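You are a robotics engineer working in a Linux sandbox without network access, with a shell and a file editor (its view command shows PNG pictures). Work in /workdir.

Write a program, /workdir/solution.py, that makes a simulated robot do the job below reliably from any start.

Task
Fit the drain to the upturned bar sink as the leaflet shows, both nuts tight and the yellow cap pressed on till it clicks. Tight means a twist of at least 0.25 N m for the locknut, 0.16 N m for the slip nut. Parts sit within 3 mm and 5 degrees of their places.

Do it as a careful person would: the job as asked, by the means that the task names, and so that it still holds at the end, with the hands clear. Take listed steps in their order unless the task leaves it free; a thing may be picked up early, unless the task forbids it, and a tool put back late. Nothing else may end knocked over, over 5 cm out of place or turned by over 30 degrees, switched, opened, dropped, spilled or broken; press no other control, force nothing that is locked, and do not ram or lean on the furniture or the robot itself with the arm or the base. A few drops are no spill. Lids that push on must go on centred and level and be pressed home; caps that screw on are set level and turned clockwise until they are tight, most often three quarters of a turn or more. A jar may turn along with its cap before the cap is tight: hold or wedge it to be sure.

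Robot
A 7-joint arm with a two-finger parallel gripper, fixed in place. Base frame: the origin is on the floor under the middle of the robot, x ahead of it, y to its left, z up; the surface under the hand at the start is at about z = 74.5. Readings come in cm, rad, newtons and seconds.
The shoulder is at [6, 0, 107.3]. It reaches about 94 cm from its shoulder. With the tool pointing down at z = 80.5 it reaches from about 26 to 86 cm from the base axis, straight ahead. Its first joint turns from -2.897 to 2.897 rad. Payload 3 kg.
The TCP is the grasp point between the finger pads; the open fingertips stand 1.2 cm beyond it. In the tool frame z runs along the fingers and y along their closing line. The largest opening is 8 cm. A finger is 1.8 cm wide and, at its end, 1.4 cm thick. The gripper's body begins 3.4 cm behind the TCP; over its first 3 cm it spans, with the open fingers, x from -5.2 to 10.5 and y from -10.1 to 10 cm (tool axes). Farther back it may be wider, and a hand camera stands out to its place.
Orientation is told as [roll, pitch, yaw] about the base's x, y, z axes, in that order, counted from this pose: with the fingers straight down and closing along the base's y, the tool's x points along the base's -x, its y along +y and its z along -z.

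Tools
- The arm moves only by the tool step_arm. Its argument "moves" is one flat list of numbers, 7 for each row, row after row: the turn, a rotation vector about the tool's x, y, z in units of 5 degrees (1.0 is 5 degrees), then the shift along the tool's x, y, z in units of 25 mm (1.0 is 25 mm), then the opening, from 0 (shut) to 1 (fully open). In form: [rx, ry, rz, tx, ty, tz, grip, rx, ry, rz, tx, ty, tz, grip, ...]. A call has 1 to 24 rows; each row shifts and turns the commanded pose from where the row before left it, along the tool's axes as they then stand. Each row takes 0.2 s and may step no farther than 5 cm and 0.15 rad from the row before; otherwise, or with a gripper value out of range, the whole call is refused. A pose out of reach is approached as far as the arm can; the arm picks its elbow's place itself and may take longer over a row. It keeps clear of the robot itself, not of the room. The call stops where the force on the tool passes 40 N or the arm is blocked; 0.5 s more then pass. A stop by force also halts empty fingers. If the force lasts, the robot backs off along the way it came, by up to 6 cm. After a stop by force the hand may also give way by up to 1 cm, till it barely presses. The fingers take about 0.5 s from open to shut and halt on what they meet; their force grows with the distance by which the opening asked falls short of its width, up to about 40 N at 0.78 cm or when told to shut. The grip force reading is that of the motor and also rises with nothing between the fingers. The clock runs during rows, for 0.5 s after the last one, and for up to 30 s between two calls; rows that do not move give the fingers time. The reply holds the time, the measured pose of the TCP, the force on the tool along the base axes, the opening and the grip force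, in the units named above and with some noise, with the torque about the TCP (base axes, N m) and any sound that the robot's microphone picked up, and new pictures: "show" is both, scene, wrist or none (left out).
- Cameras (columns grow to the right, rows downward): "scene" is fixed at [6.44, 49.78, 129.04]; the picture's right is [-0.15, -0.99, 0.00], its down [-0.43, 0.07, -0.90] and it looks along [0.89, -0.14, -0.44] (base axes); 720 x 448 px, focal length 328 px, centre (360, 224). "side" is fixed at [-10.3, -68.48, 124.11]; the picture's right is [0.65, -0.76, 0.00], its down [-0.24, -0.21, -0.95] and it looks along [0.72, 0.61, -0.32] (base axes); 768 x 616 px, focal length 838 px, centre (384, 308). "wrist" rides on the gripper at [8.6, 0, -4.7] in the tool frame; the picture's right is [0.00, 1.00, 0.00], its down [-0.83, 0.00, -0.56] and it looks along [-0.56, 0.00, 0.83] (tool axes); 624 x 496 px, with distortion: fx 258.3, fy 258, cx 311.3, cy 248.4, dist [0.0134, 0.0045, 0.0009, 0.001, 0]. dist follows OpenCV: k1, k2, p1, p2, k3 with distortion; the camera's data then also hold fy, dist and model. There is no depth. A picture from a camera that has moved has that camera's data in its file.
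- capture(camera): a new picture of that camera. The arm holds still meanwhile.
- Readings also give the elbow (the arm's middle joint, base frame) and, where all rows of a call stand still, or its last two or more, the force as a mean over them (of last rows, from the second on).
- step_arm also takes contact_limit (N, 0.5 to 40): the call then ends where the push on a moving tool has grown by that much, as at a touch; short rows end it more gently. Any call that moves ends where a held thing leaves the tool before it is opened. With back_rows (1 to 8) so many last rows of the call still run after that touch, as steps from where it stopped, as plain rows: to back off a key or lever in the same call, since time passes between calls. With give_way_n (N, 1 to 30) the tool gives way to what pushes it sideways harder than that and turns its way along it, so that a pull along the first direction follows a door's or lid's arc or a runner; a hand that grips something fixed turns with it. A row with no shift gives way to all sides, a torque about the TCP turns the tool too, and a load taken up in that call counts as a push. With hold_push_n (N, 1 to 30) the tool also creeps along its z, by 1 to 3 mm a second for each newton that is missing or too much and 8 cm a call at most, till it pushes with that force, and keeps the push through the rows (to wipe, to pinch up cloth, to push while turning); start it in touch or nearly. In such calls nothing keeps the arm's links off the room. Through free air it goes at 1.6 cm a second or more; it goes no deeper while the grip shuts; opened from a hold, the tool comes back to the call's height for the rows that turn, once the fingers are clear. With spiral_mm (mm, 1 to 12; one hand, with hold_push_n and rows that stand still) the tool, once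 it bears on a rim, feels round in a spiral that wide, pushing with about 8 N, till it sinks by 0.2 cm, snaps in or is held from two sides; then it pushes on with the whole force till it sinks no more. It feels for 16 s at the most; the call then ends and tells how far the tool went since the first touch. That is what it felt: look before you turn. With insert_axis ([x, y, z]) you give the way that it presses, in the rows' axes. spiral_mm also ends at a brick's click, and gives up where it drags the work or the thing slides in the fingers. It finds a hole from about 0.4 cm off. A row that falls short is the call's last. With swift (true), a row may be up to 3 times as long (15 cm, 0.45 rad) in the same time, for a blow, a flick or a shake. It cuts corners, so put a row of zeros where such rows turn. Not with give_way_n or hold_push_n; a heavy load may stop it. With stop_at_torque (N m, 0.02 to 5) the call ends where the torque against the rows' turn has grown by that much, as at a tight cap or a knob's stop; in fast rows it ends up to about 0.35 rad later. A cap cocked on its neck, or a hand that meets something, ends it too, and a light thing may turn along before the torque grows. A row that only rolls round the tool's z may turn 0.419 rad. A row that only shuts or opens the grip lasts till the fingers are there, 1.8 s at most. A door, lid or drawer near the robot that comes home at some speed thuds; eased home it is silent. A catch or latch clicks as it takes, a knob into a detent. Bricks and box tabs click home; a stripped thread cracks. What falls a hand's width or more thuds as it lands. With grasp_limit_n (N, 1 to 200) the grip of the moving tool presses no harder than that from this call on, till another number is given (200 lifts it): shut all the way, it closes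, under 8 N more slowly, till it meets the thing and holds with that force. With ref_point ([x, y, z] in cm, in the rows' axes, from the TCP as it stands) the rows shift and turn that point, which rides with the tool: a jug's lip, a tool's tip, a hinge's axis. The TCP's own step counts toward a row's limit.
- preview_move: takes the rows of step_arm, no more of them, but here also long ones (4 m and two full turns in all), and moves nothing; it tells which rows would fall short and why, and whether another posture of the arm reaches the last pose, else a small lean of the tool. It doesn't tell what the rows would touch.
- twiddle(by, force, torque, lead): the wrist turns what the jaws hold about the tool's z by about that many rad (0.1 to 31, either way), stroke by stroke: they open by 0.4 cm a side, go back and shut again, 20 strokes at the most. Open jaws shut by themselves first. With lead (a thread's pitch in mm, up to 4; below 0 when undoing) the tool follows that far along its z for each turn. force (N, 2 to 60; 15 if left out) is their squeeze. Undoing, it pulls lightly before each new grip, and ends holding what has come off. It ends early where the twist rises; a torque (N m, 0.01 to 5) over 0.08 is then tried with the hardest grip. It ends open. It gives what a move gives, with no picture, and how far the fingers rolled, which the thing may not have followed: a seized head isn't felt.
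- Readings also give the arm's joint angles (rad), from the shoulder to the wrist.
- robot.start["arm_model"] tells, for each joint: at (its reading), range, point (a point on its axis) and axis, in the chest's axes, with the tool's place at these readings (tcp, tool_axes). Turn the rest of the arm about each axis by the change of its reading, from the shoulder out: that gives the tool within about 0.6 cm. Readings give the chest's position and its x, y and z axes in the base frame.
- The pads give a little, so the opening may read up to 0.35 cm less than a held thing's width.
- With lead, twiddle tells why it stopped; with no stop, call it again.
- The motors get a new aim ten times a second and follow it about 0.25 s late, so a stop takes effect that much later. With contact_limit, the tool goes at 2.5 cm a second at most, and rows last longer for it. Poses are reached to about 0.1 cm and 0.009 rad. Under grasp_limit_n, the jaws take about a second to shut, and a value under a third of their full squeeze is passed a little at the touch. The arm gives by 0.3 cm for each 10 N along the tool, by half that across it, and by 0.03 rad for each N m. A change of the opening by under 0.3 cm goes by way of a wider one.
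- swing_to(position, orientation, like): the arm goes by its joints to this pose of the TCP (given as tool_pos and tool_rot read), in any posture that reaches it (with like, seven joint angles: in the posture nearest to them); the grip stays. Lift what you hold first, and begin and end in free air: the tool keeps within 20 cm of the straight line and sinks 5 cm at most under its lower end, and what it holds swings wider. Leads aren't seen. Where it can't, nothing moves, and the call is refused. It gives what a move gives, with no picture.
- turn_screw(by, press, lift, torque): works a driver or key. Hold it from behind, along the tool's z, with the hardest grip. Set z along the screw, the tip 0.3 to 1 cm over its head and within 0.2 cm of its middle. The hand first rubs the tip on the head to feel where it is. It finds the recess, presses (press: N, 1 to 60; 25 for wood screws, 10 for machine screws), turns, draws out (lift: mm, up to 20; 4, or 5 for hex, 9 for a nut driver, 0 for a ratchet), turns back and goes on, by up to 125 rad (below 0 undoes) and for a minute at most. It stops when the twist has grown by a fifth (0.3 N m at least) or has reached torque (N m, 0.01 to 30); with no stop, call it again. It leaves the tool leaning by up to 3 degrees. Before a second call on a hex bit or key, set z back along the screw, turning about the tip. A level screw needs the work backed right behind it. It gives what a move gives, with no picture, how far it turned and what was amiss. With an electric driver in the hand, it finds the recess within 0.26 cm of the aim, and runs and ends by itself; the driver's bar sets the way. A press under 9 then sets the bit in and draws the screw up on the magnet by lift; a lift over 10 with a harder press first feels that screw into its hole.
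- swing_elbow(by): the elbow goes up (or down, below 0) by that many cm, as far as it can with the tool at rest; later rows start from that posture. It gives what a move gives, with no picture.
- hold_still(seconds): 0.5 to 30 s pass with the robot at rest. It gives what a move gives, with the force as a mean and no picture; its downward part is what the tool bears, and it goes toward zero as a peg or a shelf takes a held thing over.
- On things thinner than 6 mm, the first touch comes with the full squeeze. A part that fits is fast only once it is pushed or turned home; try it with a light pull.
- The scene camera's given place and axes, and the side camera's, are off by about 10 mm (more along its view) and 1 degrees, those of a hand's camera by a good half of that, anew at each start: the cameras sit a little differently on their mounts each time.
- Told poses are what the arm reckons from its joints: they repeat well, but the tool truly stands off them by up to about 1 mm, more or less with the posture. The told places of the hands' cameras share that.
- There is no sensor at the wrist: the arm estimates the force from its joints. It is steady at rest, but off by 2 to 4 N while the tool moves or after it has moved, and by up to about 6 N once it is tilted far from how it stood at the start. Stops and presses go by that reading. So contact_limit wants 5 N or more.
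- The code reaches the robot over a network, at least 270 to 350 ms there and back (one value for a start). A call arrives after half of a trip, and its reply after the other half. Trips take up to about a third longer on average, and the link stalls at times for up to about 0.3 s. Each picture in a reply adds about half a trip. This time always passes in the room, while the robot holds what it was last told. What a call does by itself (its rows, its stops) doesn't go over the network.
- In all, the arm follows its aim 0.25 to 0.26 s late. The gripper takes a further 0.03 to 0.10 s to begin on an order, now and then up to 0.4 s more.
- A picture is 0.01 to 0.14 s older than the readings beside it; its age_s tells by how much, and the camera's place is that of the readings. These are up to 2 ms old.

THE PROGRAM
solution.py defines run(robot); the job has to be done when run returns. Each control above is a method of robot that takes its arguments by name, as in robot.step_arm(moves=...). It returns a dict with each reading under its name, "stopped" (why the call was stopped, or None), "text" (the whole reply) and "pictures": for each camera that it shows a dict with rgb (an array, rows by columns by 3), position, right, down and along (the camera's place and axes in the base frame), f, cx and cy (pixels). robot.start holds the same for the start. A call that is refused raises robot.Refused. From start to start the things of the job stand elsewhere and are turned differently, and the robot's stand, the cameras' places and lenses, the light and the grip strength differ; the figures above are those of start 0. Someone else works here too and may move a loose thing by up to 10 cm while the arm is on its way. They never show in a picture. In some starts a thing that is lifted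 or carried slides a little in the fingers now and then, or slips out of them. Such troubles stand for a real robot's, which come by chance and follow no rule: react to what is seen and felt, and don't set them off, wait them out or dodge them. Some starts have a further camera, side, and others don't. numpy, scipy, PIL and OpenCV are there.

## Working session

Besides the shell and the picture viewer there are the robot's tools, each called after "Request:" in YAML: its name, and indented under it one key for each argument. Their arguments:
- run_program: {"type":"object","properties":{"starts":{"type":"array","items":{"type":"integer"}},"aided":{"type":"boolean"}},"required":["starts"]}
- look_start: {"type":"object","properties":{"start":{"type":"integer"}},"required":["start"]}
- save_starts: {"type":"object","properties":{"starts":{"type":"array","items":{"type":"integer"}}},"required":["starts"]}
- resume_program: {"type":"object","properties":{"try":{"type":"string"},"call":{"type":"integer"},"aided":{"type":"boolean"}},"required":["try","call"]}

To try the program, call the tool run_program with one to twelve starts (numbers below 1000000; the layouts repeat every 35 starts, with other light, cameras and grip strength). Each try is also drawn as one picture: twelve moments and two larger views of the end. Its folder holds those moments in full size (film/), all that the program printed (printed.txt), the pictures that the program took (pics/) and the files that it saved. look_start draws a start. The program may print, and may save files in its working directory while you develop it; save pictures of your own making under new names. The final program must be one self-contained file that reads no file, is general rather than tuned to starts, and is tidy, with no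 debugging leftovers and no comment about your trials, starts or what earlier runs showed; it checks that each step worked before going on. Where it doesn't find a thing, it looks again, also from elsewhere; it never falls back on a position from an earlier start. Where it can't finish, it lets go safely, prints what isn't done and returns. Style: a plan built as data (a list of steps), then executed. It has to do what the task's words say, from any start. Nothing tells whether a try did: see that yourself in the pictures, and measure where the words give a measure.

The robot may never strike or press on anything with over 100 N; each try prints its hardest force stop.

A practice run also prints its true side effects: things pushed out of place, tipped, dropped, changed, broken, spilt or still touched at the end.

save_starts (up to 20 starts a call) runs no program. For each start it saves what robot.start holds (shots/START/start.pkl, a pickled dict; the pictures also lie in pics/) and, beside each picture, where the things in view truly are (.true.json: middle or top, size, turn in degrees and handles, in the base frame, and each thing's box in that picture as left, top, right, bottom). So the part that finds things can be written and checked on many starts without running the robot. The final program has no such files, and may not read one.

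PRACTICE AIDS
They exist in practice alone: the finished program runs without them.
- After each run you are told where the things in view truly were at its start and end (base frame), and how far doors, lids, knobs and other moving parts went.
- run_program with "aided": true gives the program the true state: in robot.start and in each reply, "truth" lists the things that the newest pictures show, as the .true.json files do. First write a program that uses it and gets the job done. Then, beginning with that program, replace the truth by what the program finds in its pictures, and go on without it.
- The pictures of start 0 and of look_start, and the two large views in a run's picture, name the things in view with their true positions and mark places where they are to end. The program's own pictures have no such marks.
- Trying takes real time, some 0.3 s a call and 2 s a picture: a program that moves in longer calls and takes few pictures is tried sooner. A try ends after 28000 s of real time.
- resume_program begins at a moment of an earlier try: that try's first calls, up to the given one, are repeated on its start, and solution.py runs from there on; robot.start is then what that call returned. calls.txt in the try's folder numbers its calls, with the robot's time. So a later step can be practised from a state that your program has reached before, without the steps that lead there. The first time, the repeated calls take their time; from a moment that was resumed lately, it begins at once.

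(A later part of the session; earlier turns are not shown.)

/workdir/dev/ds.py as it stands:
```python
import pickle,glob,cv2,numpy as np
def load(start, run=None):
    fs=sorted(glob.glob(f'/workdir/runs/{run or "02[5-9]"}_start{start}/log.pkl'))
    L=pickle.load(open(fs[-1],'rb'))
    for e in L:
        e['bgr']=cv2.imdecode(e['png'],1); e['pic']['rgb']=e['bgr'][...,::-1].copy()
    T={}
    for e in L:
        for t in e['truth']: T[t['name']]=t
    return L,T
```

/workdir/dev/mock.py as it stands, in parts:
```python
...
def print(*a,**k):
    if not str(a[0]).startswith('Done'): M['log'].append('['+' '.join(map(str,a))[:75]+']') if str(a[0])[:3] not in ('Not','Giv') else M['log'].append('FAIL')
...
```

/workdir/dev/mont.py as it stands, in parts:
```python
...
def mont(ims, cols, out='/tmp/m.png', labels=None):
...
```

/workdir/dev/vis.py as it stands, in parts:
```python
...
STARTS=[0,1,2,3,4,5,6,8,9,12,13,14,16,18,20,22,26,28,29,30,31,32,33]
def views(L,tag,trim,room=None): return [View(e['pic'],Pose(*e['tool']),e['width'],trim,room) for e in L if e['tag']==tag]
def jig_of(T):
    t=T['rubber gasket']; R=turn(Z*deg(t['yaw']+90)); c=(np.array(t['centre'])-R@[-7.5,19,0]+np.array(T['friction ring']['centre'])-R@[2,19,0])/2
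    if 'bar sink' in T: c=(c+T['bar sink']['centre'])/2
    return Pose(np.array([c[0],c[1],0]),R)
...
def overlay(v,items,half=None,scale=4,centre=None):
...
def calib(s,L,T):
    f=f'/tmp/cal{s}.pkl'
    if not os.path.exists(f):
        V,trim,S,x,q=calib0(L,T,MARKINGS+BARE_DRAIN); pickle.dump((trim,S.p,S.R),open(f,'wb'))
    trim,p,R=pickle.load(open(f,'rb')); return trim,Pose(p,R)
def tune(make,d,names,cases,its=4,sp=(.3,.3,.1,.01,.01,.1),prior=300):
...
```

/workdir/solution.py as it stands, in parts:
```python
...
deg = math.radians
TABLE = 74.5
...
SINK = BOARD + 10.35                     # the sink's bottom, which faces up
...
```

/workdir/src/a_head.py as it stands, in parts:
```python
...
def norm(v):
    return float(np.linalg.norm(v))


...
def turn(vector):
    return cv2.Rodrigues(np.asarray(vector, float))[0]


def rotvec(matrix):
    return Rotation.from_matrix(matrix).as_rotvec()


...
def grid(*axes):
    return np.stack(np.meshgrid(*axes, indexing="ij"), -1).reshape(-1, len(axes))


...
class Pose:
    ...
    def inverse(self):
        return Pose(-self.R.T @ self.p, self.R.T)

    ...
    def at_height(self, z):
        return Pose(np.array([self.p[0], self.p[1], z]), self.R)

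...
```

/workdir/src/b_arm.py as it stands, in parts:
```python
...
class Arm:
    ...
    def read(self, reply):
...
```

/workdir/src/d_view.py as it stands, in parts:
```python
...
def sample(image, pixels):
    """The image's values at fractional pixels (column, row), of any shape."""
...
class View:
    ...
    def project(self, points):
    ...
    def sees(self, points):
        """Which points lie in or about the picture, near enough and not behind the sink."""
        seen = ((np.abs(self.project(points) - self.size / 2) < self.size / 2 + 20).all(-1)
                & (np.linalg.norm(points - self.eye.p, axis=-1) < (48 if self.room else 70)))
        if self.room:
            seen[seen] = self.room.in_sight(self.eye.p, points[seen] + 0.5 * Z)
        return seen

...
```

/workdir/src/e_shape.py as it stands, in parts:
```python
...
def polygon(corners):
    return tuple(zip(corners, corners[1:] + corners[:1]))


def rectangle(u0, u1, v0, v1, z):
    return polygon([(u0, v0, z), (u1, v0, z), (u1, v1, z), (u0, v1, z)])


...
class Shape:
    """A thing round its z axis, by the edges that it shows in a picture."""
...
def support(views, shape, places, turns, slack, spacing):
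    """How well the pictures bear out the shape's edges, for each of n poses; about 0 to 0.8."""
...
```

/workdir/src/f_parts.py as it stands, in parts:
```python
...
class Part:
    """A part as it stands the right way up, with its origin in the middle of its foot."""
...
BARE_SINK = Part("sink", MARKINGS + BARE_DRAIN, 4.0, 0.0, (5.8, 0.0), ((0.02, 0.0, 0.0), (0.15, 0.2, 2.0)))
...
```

View /tmp/m.png

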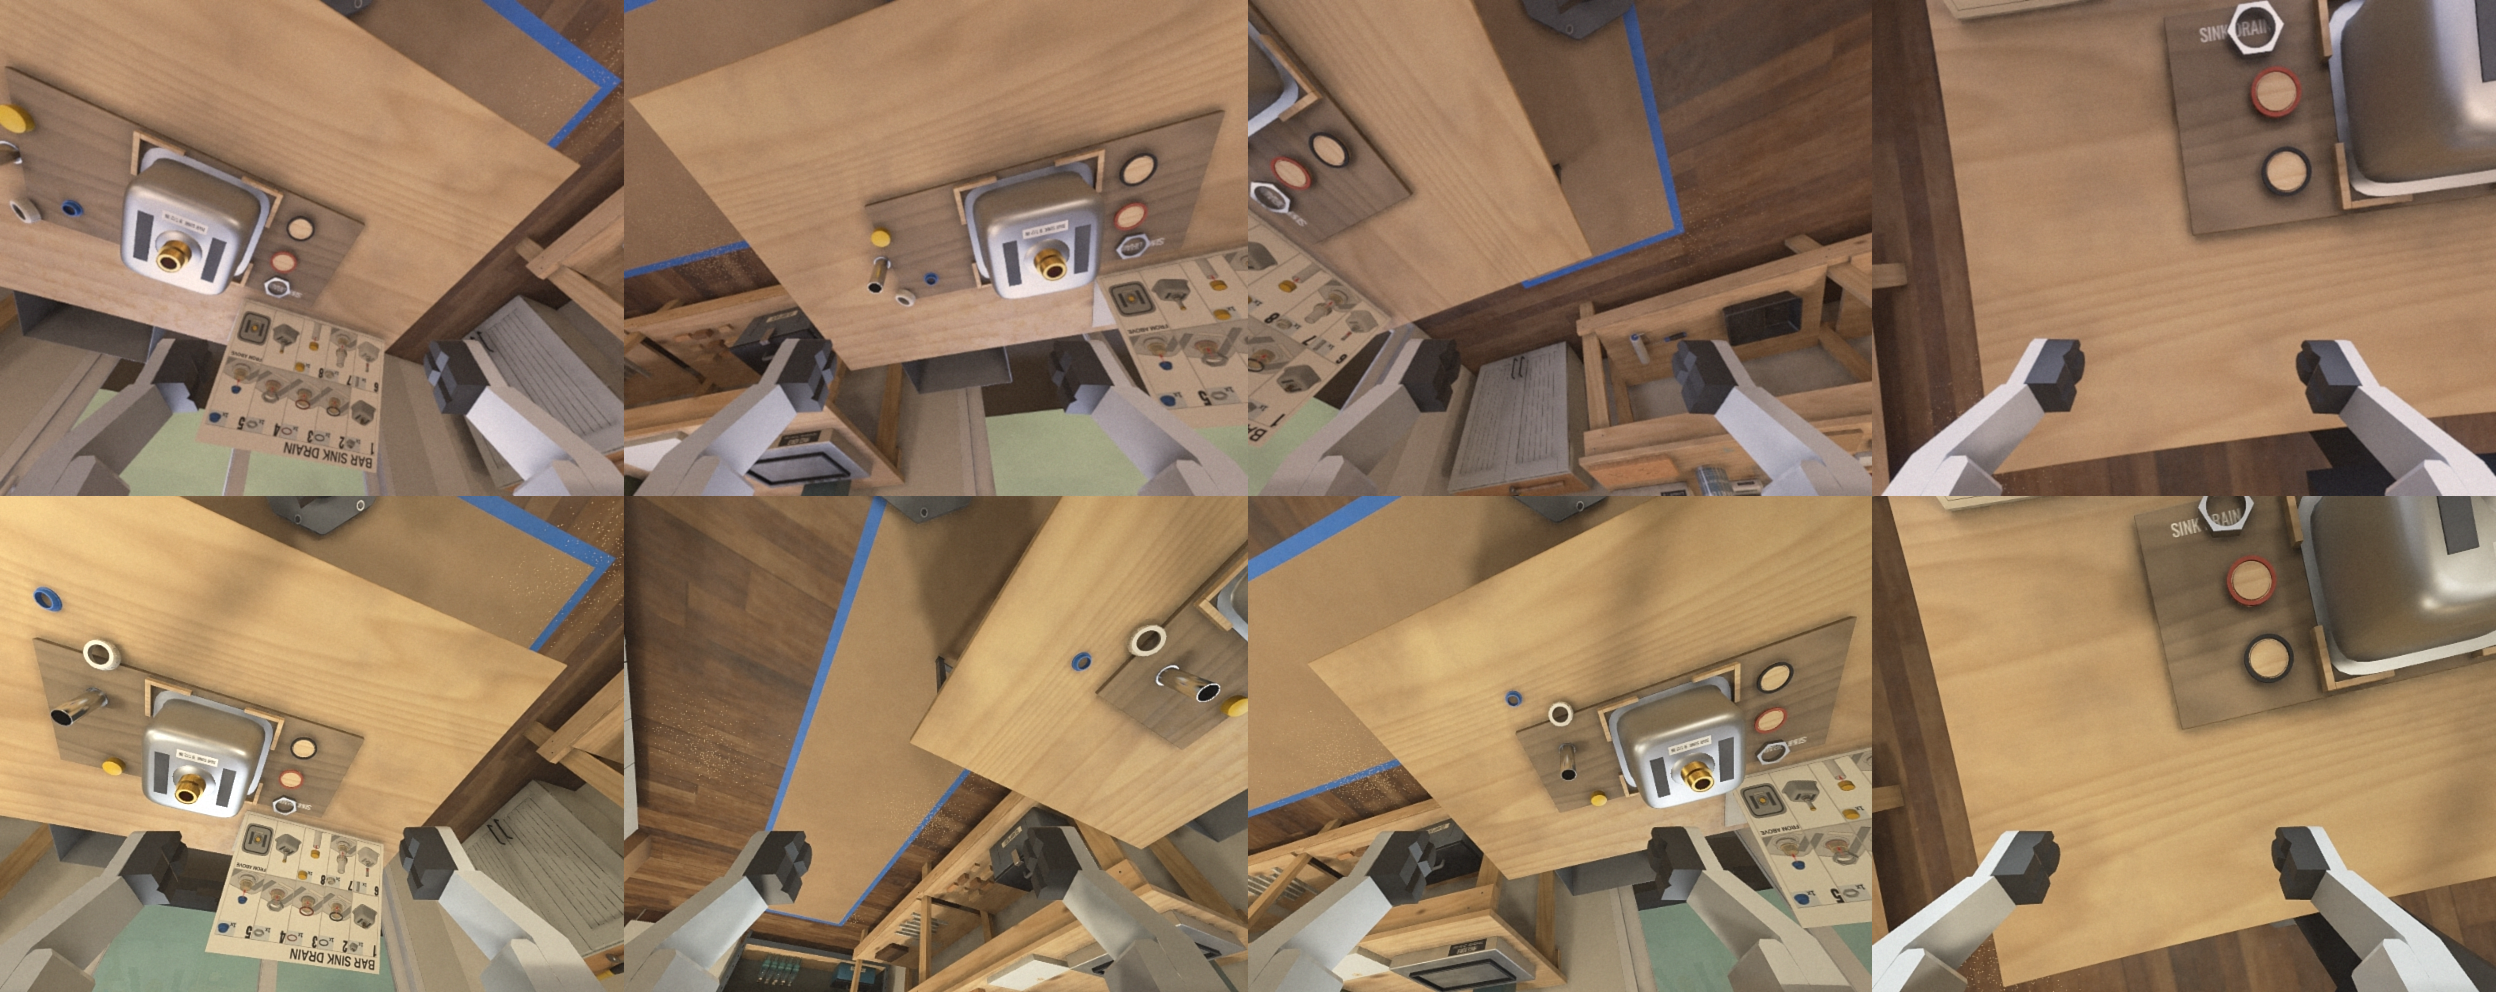

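```bash
cd /workdir && cat > /tmp/t3.py <<'EOF'
exec(open('/workdir/dev/vis.py').read())
TR=pickle.load(open('/workdir/dev/truths.pkl','rb'))
for i in range(35):
    T=TR[i]; J=jig_of(T); t=T.get('drain leaflet'); jy=math.degrees(math.atan2(J.R[1,0],J.R[0,0]))
    l=T['locknut']
    print(i, t and (J.inverse(t['centre']).round(1), round(t['yaw']-jy), t['size']), 'lock',J.inverse(l['centre']).round(1)[:2], round((l['yaw']-jy)%60))
EOF
python3 /tmp/t3.py
```

```text
0 (array([26.4, 33. , 87.8]), -92, [42.0, 19.3, 26.5]) lock [-20.1  12.1] 13
1 (array([27.9, 31.6, 87.8]), -87, [42.0, 19.3, 26.5]) lock [-3.2 35.6] 19
2 (array([26.2, 36.5, 87.8]), -87, [42.0, 19.3, 26.5]) lock [-19.1  17.3] 53
3 (array([27.8, 30.4, 87.8]), -91, [42.0, 19.3, 26.5]) lock [-1.9 31.2] 56
4 (array([27. , 35.5, 87.8]), -88, [42.0, 19.3, 26.5]) lock [ 9.7 20.5] 59
5 (array([26.9, 29.6, 87.8]), -87, [42.0, 19.3, 26.5]) lock [ 2.5 30. ] 14
6 (array([27.2, 31.9, 87.8]), -92, [42.0, 19.3, 26.5]) lock [-26.9  14.2] 22
7 None lock [-8.9 29.7] 28
8 (array([26.7, 28.7, 87.8]), -88, [42.0, 19.3, 26.5]) lock [-2.4 30.2] 40
9 (array([25. , 28.3, 87.8]), -90, [42.0, 19.3, 26.5]) lock [ 1.8 31.2] 15
10 None lock [-1.3 30. ] 34
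11 None lock [-1.8 29.4] 32
12 (array([26.1, 36. , 87.8]), -94, [42.0, 19.3, 26.5]) lock [-3.4 36.6] 10
13 (array([26.9, 34.5, 87.8]), -85, [42.0, 19.3, 26.5]) lock [ 2.3 30.4] 5
14 (array([27.7, 36.7, 87.8]), -91, [42.0, 19.3, 26.5]) lock [-8.6 33.4] 40
15 None lock [ 3.8 28. ] 47
16 (array([26.1, 31.2, 87.8]), -86, [42.0, 19.3, 26.5]) lock [-25.3  10.2] 15
17 None lock [-10.8  29. ] 7
18 (array([28.1, 31.9, 87.8]), -92, [42.0, 19.3, 26.5]) lock [11.2 20.1] 51
19 None lock [-8.8 29.5] 43
20 (array([26.2, 34.5, 87.8]), -87, [42.0, 19.3, 26.5]) lock [-6.4 32.8] 12
21 None lock [-5.1 39.6] 45
22 (array([26.2, 33.1, 87.8]), -87, [42.0, 19.3, 26.5]) lock [-11.5  30.2] 34
23 None lock [ 4.5 27.6] 37
24 None lock [-4.9 30.3] 44
25 None lock [-27.2  12.4] 29
26 (array([26. , 32.9, 87.8]), -88, [42.0, 19.3, 26.5]) lock [ 1.9 38. ] 42
27 None lock [-3.2 39. ] 57
28 (array([26.1, 30.2, 87.8]), -92, [42.0, 19.3, 26.5]) lock [-23.9  15.3] 59
29 (array([27.5, 23.2, 87.8]), -89, [42.0, 19.3, 26.5]) lock [ 3.8 31.6] 48
30 (array([26. , 34.6, 87.8]), -87, [42.0, 19.3, 26.5]) lock [-13.7  27.7] 29
31 (array([26.7, 30. , 87.8]), -87, [42.0, 19.3, 26.5]) lock [-5.9 30.4] 37
32 (array([26.8, 34.9, 87.8]), -93, [42.0, 19.3, 26.5]) lock [ 1.2 30.8] 37
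33 (array([27.1, 27.6, 87.8]), -91, [42.0, 19.3, 26.5]) lock [-1.1 30.6] 5
34 None lock [ 0.3 29.7] 29
```

```bash
cd /workdir && cat > /tmp/t3.py <<'EOF'
exec(open('/workdir/dev/vis.py').read())
ims=[]
for s in (4,18,0,29):
    L,T=load(s); trim,S=calib(s,L,T); t=T['drain leaflet']
    P=Pose(np.array(t['centre']),turn(Z*deg(t['yaw']+90)))
    v=max(views(L,'wide',trim),key=lambda v:-norm(v.project(P.p)-v.size/2))
    g=grid(np.arange(16,-18,-.05),np.arange(24,-24,-.05)); a=deg(20)
    pts=P(np.c_[-4.8+g[:,0]*math.sin(a),g[:,1],g[:,0]*math.cos(a)])
    im=sample(v.rgb,v.project(pts).reshape(680,960,2))[...,::-1].copy()
    cv2.rectangle(im,(60,38),(900,602),(0,255,0),1); ims.append(im)
mont(ims,2)
EOF
python3 /tmp/t3.py
```

```text
Traceback (most recent call last):
  File "/tmp/t3.py", line 6, in <module>
    v=max(views(L,'wide',trim),key=lambda v:-norm(v.project(P.p)-v.size/2))
ValueError: max() iterable argument is empty
```

View /tmp/m.png

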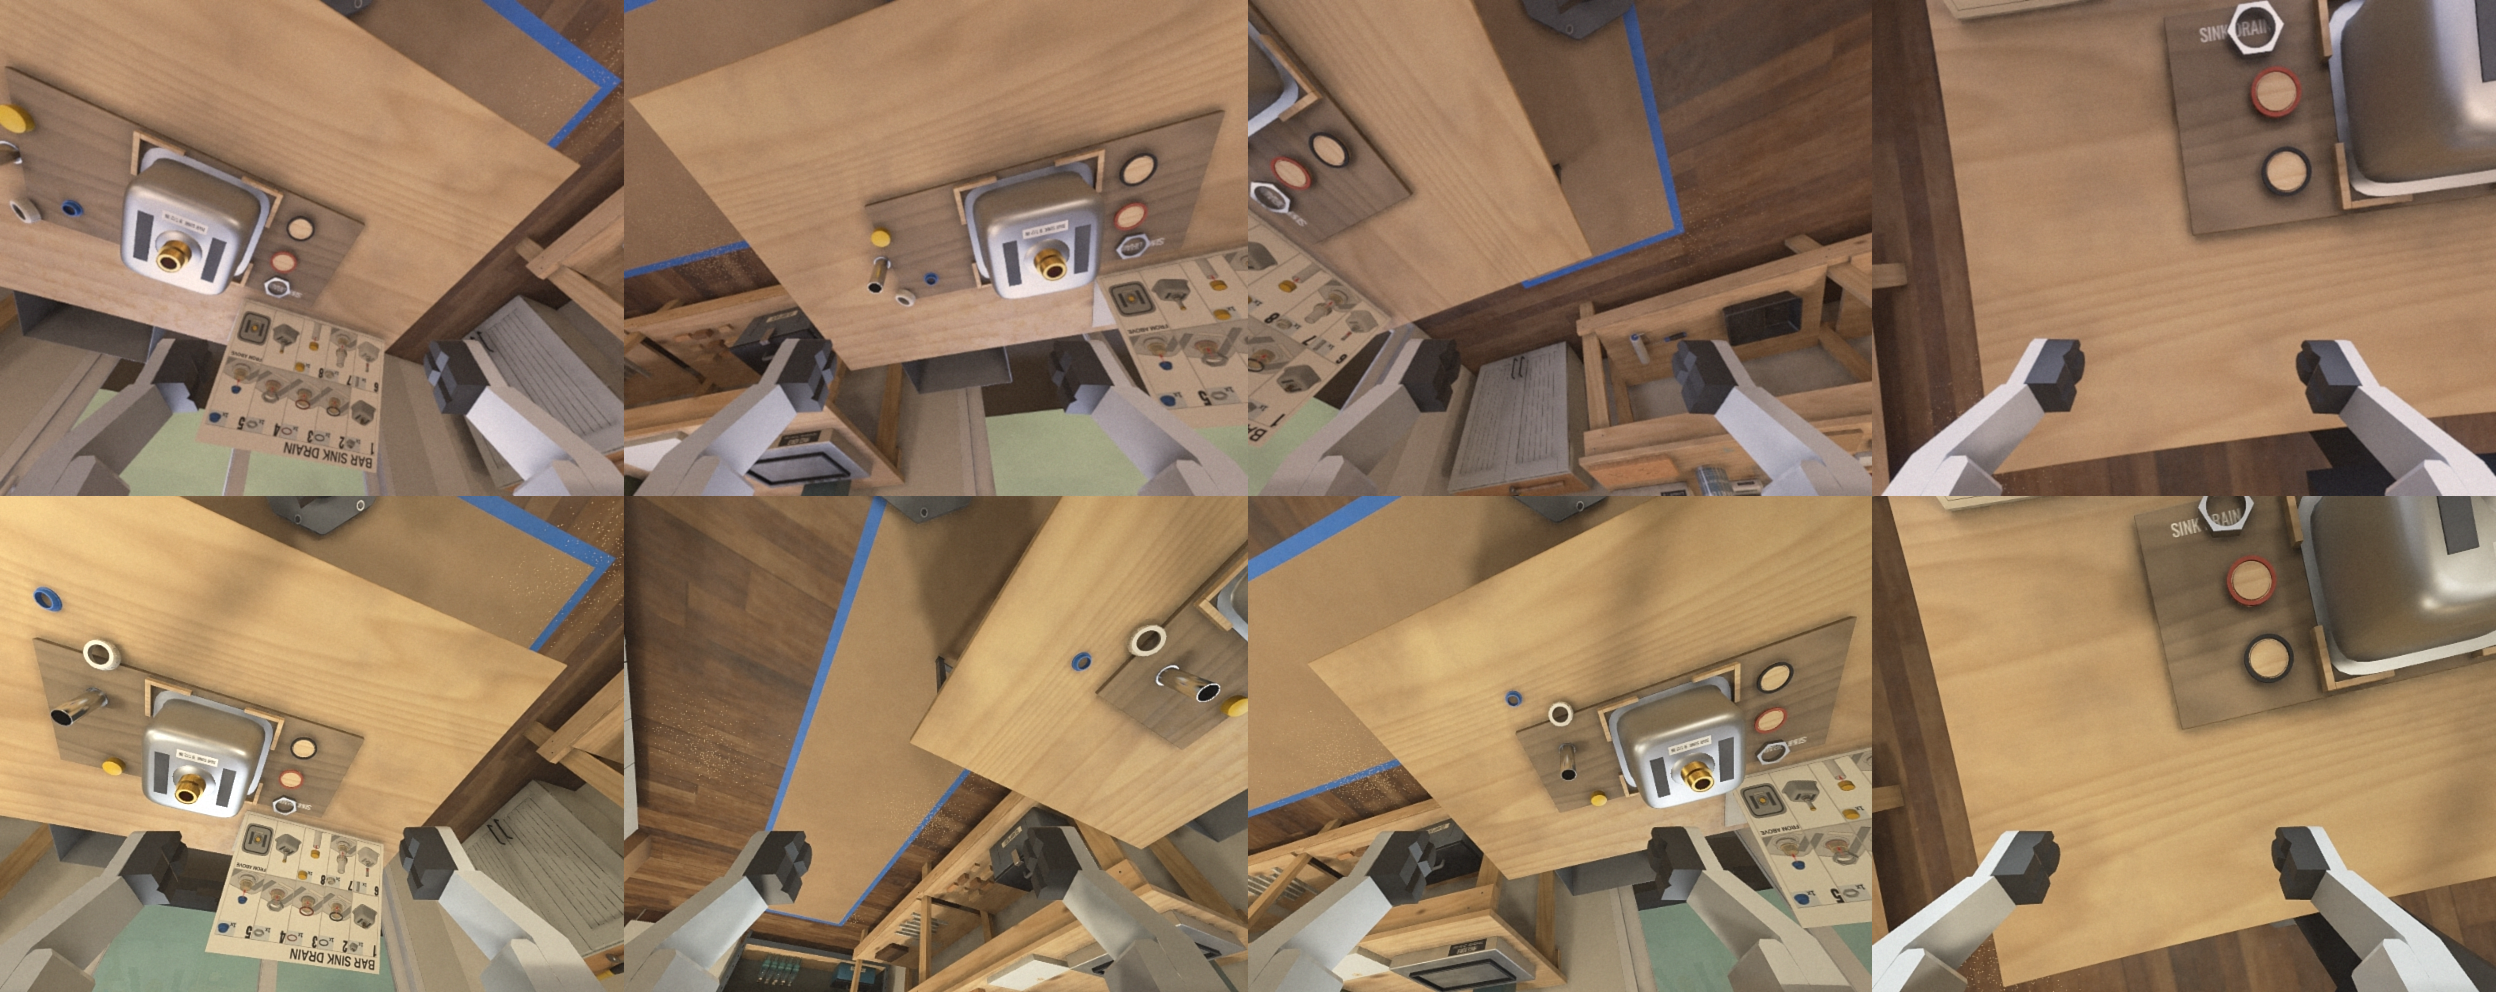

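```bash
cd /workdir && sed -i 's/(4,18,0,29)/(4,18,12,29)/' /tmp/t3.py && python3 /tmp/t3.py
```

```text
(no output)
```

View /tmp/m.png

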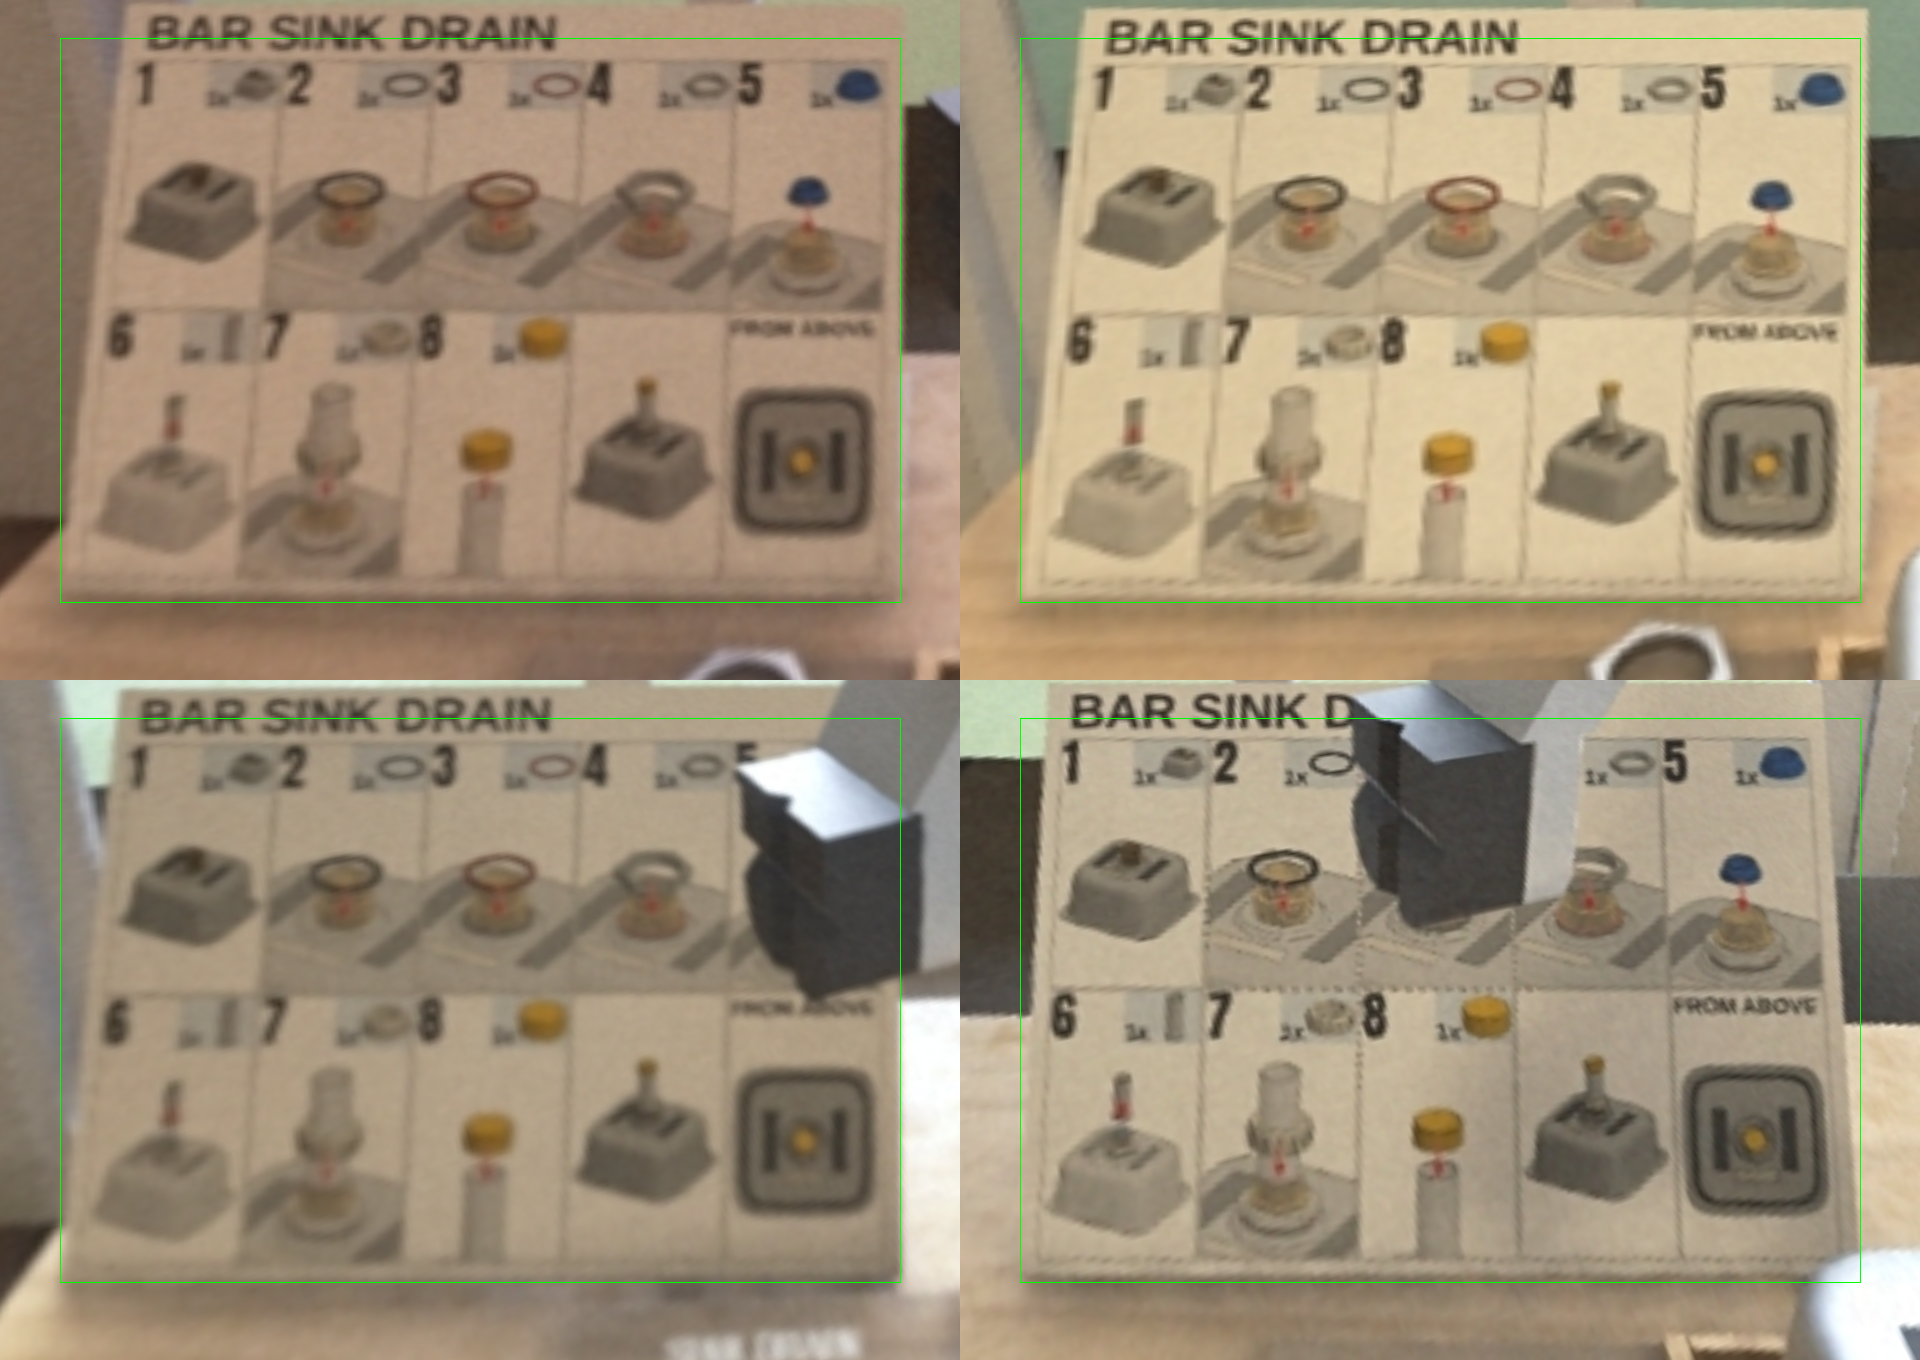

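```bash
cd /workdir && cat > /tmp/t3.py <<'EOF'
exec(open('/workdir/dev/vis.py').read())
def make(d):
    w,top_u,top_z,foot_u,foot_z=d
    return Shape(lines=polygon([(foot_u,-w,foot_z),(foot_u,w,foot_z),(top_u,w,top_z),(top_u,-w,top_z)]))
d=[21,13.5,26.5,0,0.1]
ims=[]
for s in STARTS:
    L,T=load(s); t=T.get('drain leaflet')
    if not views(L,'wide',np.zeros(6)): continue
    trim,S=calib(s,L,T); J=S.at_height(0)
    P=Pose(np.array(t['centre']),turn(Z*deg(t['yaw']+90)))@Pose(np.array([-9.65,0,-13.3]))
    V=views(L,'wide',trim)
    def scene(x): return [(make(d),P)]
    res=[]
    for tu in np.arange(11,17,.25):
        res.append((support(V,make([21,tu,26.5,0,.1]),P.p[None],P.R[None],1,0.5)[0],tu))
    W=V[:1]
    t0=time.process_time()
    G=grid(np.arange(12,22,.5),np.arange(18,42,.5),np.radians(np.arange(-8,8.1,2)))
    places=J(np.c_[G[:,:2],np.full(len(G),TABLE)]); turns=J.R@Rotation.from_rotvec(G[:,2:]*Z).as_matrix()
    sc=support(W,make(d),places,turns,2,2.0); k=sc.argmax()
    print(s,np.round(max(res),2),'found',G[k,:2],round(math.degrees(G[k,2])),'score %.2f'%sc[k],'true',J.inverse(P.p).round(1)[:2],round(math.degrees(rotvec(J.R.T@P.R)[2])),'%.1fs'%(time.process_time()-t0))
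    if len(ims)<4: ims.append(overlay(W[0],[(make(d),P)],scale=1.5))
mont(ims,2)
EOF
python3 /tmp/t3.py
```

```text
1 [ 0.   16.75] found [12. 18.] -8 score 0.00 true [18.1 31.2] 3 0.1s
2 [ 0.   16.75] found [12. 18.] -8 score 0.00 true [16.5 36. ] 3 0.1s
4 [ 0.   16.75] found [12. 35.] -8 score 0.35 true [17.4 35.2] 2 0.2s
5 [ 0.   16.75] found [12. 18.] -8 score 0.00 true [17.3 29.1] 3 0.1s
6 [ 0.   16.75] found [12. 18.] -8 score 0.00 true [17.5 32.3] -2 0.1s
8 [ 0.   16.75] found [12. 18.] -8 score 0.00 true [17.1 28.4] 2 0.1s
9 [ 0.   16.75] found [12.  19.5] -4 score 0.23 true [15.3 28.3] 0 0.1s
12 [ 0.   16.75] found [12. 18.] -8 score 0.00 true [16.6 36.7] -4 0.1s
13 [ 0.   16.75] found [18.  24.5] 4 score 0.40 true [17.2 33.7] 5 0.2s
14 [ 0.   16.75] found [12. 18.] -8 score 0.00 true [18.1 36.8] -1 0.1s
16 [ 0.   16.75] found [12. 18.] -8 score 0.00 true [16.6 30.4] 4 0.1s
18 [ 0.   16.75] found [12. 18.] -8 score 0.00 true [18.4 32.3] -2 0.1s
20 [ 0.   16.75] found [12. 18.] -8 score 0.00 true [16.5 34.2] 3 0.1s
22 [ 0.   16.75] found [12. 18.] -8 score 0.00 true [16.5 32.6] 3 0.1s
26 [ 0.   16.75] found [12. 18.] -8 score 0.00 true [16.3 32.5] 2 0.1s
28 [ 0.   16.75] found [16. 19.] 4 score 0.34 true [16.4 30.6] -2 0.1s
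29 [ 0.53 15.25] found [19.  22.5] 2 score 0.55 true [17.9 23. ] 1 0.3s
30 [ 0.   16.75] found [12. 18.] -8 score 0.00 true [16.3 34.2] 3 0.1s
31 [ 0.   16.75] found [12. 18.] -8 score 0.00 true [17.1 29.5] 3 0.1s
32 [ 0.   16.75] found [12. 18.] -8 score 0.00 true [17.2 35.4] -3 0.1s
33 [ 0.   16.75] found [12. 18.] -8 score 0.00 true [17.4 27.8] -1 0.1s
```

```bash
cd /workdir && cat > /tmp/t3.py <<'EOF'
exec(open('/workdir/dev/vis.py').read())
O=np.array([17,31,TABLE-SINK])
def make(d):
    w,top_u,top_z,foot_u,foot_z=d
    return Shape(lines=polygon([tuple(O+p) for p in [(foot_u,-w,foot_z),(foot_u,w,foot_z),(top_u,w,top_z),(top_u,-w,top_z)]]))
d=[21,14.5,26.5,0,0.3]
ims=[]; cases=[]
for s in STARTS:
    L,T=load(s); t=T.get('drain leaflet')
    if not views(L,'wide',np.zeros(6)): continue
    trim,S=calib(s,L,T); J=S.at_height(0)
    P=Pose(np.array(t['centre']),turn(Z*deg(t['yaw']+90)))@Pose(np.array([-9.65,0,-13.3])-O)
    V=views(L,'wide',trim); V=[v for v in V if v.sees(S.p[None])[0]]; cases.append((V,P))
    W=V[:1]
    t0=time.process_time()
    G=grid(np.arange(-7,7,.5),np.arange(-12,10,.5),np.radians(np.arange(-8,8.1,2)))
    places=S(G*[1,1,0]); turns=J.R@Rotation.from_rotvec(G[:,2:]*Z).as_matrix()
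    sc=support(W,make(d),places,turns,2,2.0); k=sc.argmax()
    print(s,'found',J.inverse(Pose(places[k],turns[k])(O)).round(1)[:2],round(math.degrees(G[k,2])),'score %.2f'%sc[k],'true',J.inverse(P(O)).round(1)[:2],round(math.degrees(rotvec(J.R.T@P.R)[2])),'%.1fs'%(time.process_time()-t0))
    if len(ims)<4: ims.append(overlay(W[0],[(make(d),P)],scale=1.5))
mont(ims,2)
tune(make,d,'w,top_u,top_z,foot_u,foot_z',cases,sp=(.1,.1,.05,.001,.001,.005),prior=3)
EOF
python3 /tmp/t3.py
```

```text
1 found [18.3 30.6] 4 score 0.58 true [18.1 31.2] 3 0.3s
2 found [16.4 36.1] 2 score 0.57 true [16.5 36. ] 3 0.3s
4 found [17.9 35.6] 2 score 0.57 true [17.4 35.2] 2 0.3s
5 found [17.9 29.6] 2 score 0.55 true [17.3 29.1] 3 0.3s
6 found [17.4 41.1] 2 score 0.42 true [17.5 32.3] -2 0.4s
8 found [17.9 29.1] 2 score 0.48 true [17.1 28.4] 2 0.3s
9 found [15.6 28.9] -2 score 0.53 true [15.3 28.3] 0 0.3s
12 found [16.6 36.7] -4 score 0.53 true [16.6 36.7] -4 0.3s
13 found [17.3 33.6] 4 score 0.59 true [17.2 33.7] 5 0.4s
14 found [18.5 37.5] 0 score 0.52 true [18.1 36.8] -1 0.3s
16 found [23.6 33.4] -2 score 0.53 true [16.6 30.4] 4 0.3s
18 found [18.6 32.4] -2 score 0.59 true [18.4 32.3] -2 0.4s
20 found [17.3 34.1] 4 score 0.58 true [16.5 34.2] 3 0.3s
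22 found [16.3 41.6] 4 score 0.51 true [16.5 32.6] 3 0.3s
26 found [16.4 32.6] 2 score 0.54 true [16.3 32.5] 2 0.3s
28 found [17.1 30.9] -2 score 0.57 true [16.4 30.6] -2 0.4s
29 found [18.4 22.6] 2 score 0.56 true [17.9 23. ] 1 0.3s
30 found [16.4 33.1] 2 score 0.54 true [16.3 34.2] 3 0.3s
31 found [17.3 29.6] 4 score 0.55 true [17.1 29.5] 3 0.3s
32 found [17.6 35.2] -4 score 0.58 true [17.2 35.4] -3 0.3s
33 found [18.  27.5] 0 score 0.56 true [17.4 27.8] -1 0.4s
{'w': 21.068, 'top_u': 15.321, 'top_z': 26.354, 'foot_u': 0.204, 'foot_z': 0.284}
  mean [-0.002 -0.     0.    -0.    -0.     0.001  0.899] 
  std [0.07  0.073 0.053 0.001 0.    0.003 0.046]
```

```bash
cd /workdir && cat > /tmp/t3.py <<'EOF'
exec(open('/workdir/dev/vis.py').read())
FACE=Pose(np.array([24.9,31,87.85-SINK]),turn(Y*deg(-60)))
LEAF=Part("leaflet",Shape(lines=polygon([tuple(FACE(p)) for p,_ in rectangle(-15.05,15.05,-21.05,21.05,0)])),21,26,(5.8,0),BARE_SINK.tint)
print(np.round(LEAF.shape.lines,1)[:,0])
O=np.array([17.2,31,TABLE-SINK])
for s in STARTS:
    L,T=load(s); t=T.get('drain leaflet')
    if not views(L,'wide',np.zeros(6)): continue
    trim,S=calib(s,L,T); J=S.at_height(0)
    P=Pose(np.array(t['centre']),turn(Z*deg(t['yaw']+90)))@Pose(np.array([-9.65,0,-13.3])-O)
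    V=views(L,'wide',trim); V=[v for v in V if v.sees(S.p[None])[0]]
    out=[]
    for W in [V[:1],V[:1]+views(L,'calib',trim),V[-1:]+views(L,'calib',trim)]:
        t0=time.process_time()
        G=grid(np.arange(-8,8,.5),np.arange(-12,10,.5),np.radians(np.arange(-7,7.1,1)))
        places=S(G*[1,1,0]); turns=J.R@Rotation.from_rotvec(G[:,2:]*Z).as_matrix()
        sc=support(W,LEAF.shape,places,turns,2,2.5); k=sc.argmax()
        out+=[(J.inverse(Pose(places[k],turns[k])(O))-J.inverse(P(O))).round(1)[:2],round(math.degrees(G[k,2]-rotvec(J.R.T@P.R)[2])),'%.2f'%sc[k],'%.1fs |'%(time.process_time()-t0)]
    print(s,*out)
EOF
python3 /tmp/t3.py
```

```text
[[ 17.4  10.  -11.2]
 [ 32.4  10.   14.8]
 [ 32.4  52.   14.8]
 [ 17.4  52.  -11.2]]
1 [-0.  -0.3] 0 0.59 0.9s | [-0.   0.2] 0 0.57 5.6s | [ 0.  -0.1] -1 0.55 5.4s |
2 [-0.   0.1] 1 0.57 0.6s | [-0.   0.1] 1 0.57 5.3s | [ 0.  -0.2] 0 0.57 4.2s |
4 [0.2 0.4] 0 0.57 0.5s | [0.2 0.4] 0 0.55 3.9s | [0.2 0.4] 0 0.53 4.5s |
5 [0.7 0.6] 1 0.55 0.5s | [0.3 0.3] 0 0.54 5.4s | [0.3 0.3] 0 0.53 5.9s |
6 [-0.4  8.5] 3 0.44 0.5s | [-0.3 -0.1] 1 0.51 4.7s | [-0.3 -0.1] 1 0.53 6.1s |
8 [0.6 1.1] -2 0.49 0.7s | [0.1 0.2] 0 0.49 5.5s | [-0.5  9. ] 1 0.50 5.5s |
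9 [0.4 0.9] -1 0.53 0.8s | [-0.1  0.2] 0 0.50 4.2s | [-0.1  9.2] 0 0.49 4.8s |
12 [-0.3  0. ] 0 0.53 0.5s | [-0.3 -0.2] 1 0.56 4.4s | [-0.3 -0.2] 1 0.56 4.7s |
13 [0.3 0.4] -1 0.59 0.5s | [0.2 0.1] 0 0.57 4.5s | [0.2 0.1] 0 0.55 4.9s |
14 [0.1 0.7] 1 0.53 0.5s | [0.2 0.1] -1 0.56 3.8s | [0.2 0.1] -1 0.57 3.6s |
16 [6.1 2.8] -5 0.53 0.4s | [-0.1  0.2] 0 0.55 4.0s | [-0.1  0.2] 0 0.56 4.5s |
18 [-0.1  0. ] 0 0.59 0.5s | [-0.1  0. ] 0 0.55 4.1s | [-0.1  0. ] 0 0.53 4.2s |
20 [0.6 0.2] 0 0.58 0.4s | [0.1 0.2] 0 0.55 4.1s | [0.1 0.2] 0 0.52 4.3s |
22 [-0.5  9. ] 1 0.50 0.4s | [-1.  9.] 1 0.51 4.5s | [0.1 0.2] 0 0.53 4.3s |
26 [0.4 0.7] -3 0.53 0.6s | [-0.2  0.1] 0 0.52 4.0s | [-0.2  0.1] 0 0.55 3.8s |
28 [0.4 0.3] 0 0.58 0.5s | [0.3 0.1] 1 0.53 4.0s | [0.3 9.1] 1 0.54 4.3s |
29 [ 0.2 -0.4] 1 0.55 0.4s | [ 0.2 -0.1] 2 0.50 4.0s | [-0.2 17. ] -1 0.49 4.2s |
30 [-0.2 -0.8] 0 0.54 0.5s | [-0.2 -0.3] 0 0.52 3.8s | [-0.2 -0.3] 0 0.52 3.3s |
31 [-0.1  0.2] 1 0.55 0.4s | [-0.5  8.9] 0 0.54 3.8s | [-0.1  0.2] 1 0.57 3.9s |
32 [0.1 0.2] 0 0.58 0.4s | [0.1 0.2] 0 0.56 3.5s | [0.1 0.2] 0 0.58 3.5s |
33 [ 0.3 -0.3] 1 0.56 0.4s | [ 0.4 -0.1] 0 0.52 3.2s | [0.4 8.9] 0 0.52 3.4s |
```

```bash
cd /workdir && cat > /tmp/t3.py <<'EOF'
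exec(open('/workdir/dev/vis.py').read())
O=np.array([17.2,31,TABLE-SINK])
for name,LEAF in (('2',Shape(lines=tuple(((u,16,z-SINK),(u,44,z-SINK)) for u,z in ((17.4,74.8),(32.4,100.85))))),
   ('3',Shape(lines=tuple(((u,16,z-SINK),(u,44,z-SINK)) for u,z in ((17.4,74.8),(24.5,87.1),(32.4,100.85)))))):
  print(name)
  for s in STARTS:
    L,T=load(s); t=T.get('drain leaflet')
    if not views(L,'wide',np.zeros(6)): continue
    trim,S=calib(s,L,T); J=S.at_height(0)
    P=Pose(np.array(t['centre']),turn(Z*deg(t['yaw']+90)))@Pose(np.array([-9.65,0,-13.3])-O)
    V=views(L,'wide',trim); V=[v for v in V if v.sees(S.p[None])[0]]
    out=[]
    for W in [V[:1]+views(L,'calib',trim),V[-1:]+views(L,'calib',trim)]:
        t0=time.process_time()
        G=grid(np.arange(-9,9,.25),[0],np.radians(np.arange(-7,7.1,1)))
        places=S(G*[1,1,0]); turns=J.R@Rotation.from_rotvec(G[:,2:]*Z).as_matrix()
        sc=support(W,LEAF,places,turns,2,1.0); k=sc.argmax()
        out+=[P.inverse(Pose(places[k],turns[k])(O)).round(1)[0]-O[0],round(math.degrees(G[k,2]-rotvec(J.R.T@P.R)[2])),'%.2f'%sc[k],'%.1fs |'%(time.process_time()-t0)]
    print(s,*[round(x,1) if not isinstance(x,str) else x for x in out])
EOF
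python3 /tmp/t3.py
```

```text
2
1 0.0 0 0.58 1.0s | 0.0 0 0.58 1.0s |
2 0.0 0 0.59 1.0s | 0.0 0 0.59 1.0s |
4 0.2 -1 0.56 1.0s | 0.1 0 0.56 1.1s |
5 0.1 0 0.57 1.0s | 0.1 0 0.57 1.0s |
6 0.1 0 0.56 1.1s | 0.1 0 0.55 1.1s |
8 -0.1 0 0.52 1.0s | -0.1 0 0.54 1.0s |
9 -0.2 1 0.54 1.0s | -0.1 0 0.54 1.0s |
12 -0.1 1 0.53 1.0s | -0.1 1 0.52 0.9s |
13 0.1 -1 0.58 0.9s | 0.1 -1 0.58 0.9s |
14 0.0 0 0.58 1.0s | 0.0 0 0.59 1.0s |
16 0.0 0 0.56 1.0s | 0.0 0 0.57 1.0s |
18 -0.1 0 0.58 1.0s | -0.1 0 0.57 1.0s |
20 0.3 -1 0.56 1.0s | 0.0 0 0.56 1.0s |
22 -0.2 0 0.57 1.0s | -0.2 0 0.57 1.0s |
26 0.0 0 0.57 0.9s | 0.0 0 0.57 0.9s |
28 0.1 1 0.56 0.9s | 0.1 1 0.55 0.9s |
29 -0.1 0 0.55 0.9s | -0.1 0 0.55 0.9s |
30 -0.1 -1 0.56 0.9s | -0.1 -1 0.55 0.9s |
31 0.1 0 0.57 0.9s | 0.1 0 0.58 0.9s |
32 -0.1 0 0.57 0.9s | -0.1 0 0.58 1.0s |
33 0.0 1 0.55 1.0s | 0.0 1 0.54 0.9s |
3
1 0.0 0 0.50 1.0s | 0.0 0 0.49 1.1s |
2 -0.3 1 0.54 1.1s | -0.2 0 0.54 1.1s |
4 -0.1 0 0.52 1.1s | -0.1 -1 0.52 1.1s |
5 -0.4 0 0.52 1.2s | -0.4 0 0.52 1.1s |
6 -0.2 1 0.50 1.2s | -0.2 1 0.51 1.2s |
8 -0.1 0 0.47 1.1s | -0.1 0 0.49 1.1s |
9 -0.1 0 0.50 1.2s | -0.1 0 0.49 1.2s |
12 -0.4 2 0.48 1.1s | -0.4 2 0.47 1.1s |
13 -0.2 0 0.52 1.1s | -0.2 0 0.52 1.1s |
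14 -0.3 1 0.52 1.1s | -0.3 1 0.53 1.2s |
16 -0.3 1 0.52 1.2s | -0.3 1 0.52 1.2s |
18 -0.4 1 0.54 1.1s | -0.3 0 0.54 1.1s |
20 0.0 0 0.53 1.1s | 0.0 0 0.52 1.1s |
22 -0.2 0 0.52 1.1s | -0.5 0 0.52 1.1s |
26 -0.3 1 0.52 1.0s | -0.3 1 0.53 1.0s |
28 -0.2 1 0.51 1.1s | -0.2 1 0.50 1.1s |
29 -0.3 0 0.50 1.1s | -0.3 0 0.50 1.1s |
30 -0.4 0 0.51 1.1s | -0.7 1 0.50 1.0s |
31 -0.5 1 0.54 1.1s | -0.5 1 0.55 1.1s |
32 -0.3 0 0.53 1.1s | -0.3 0 0.53 1.1s |
33 -0.2 1 0.53 1.1s | -0.2 1 0.52 1.1s |
```

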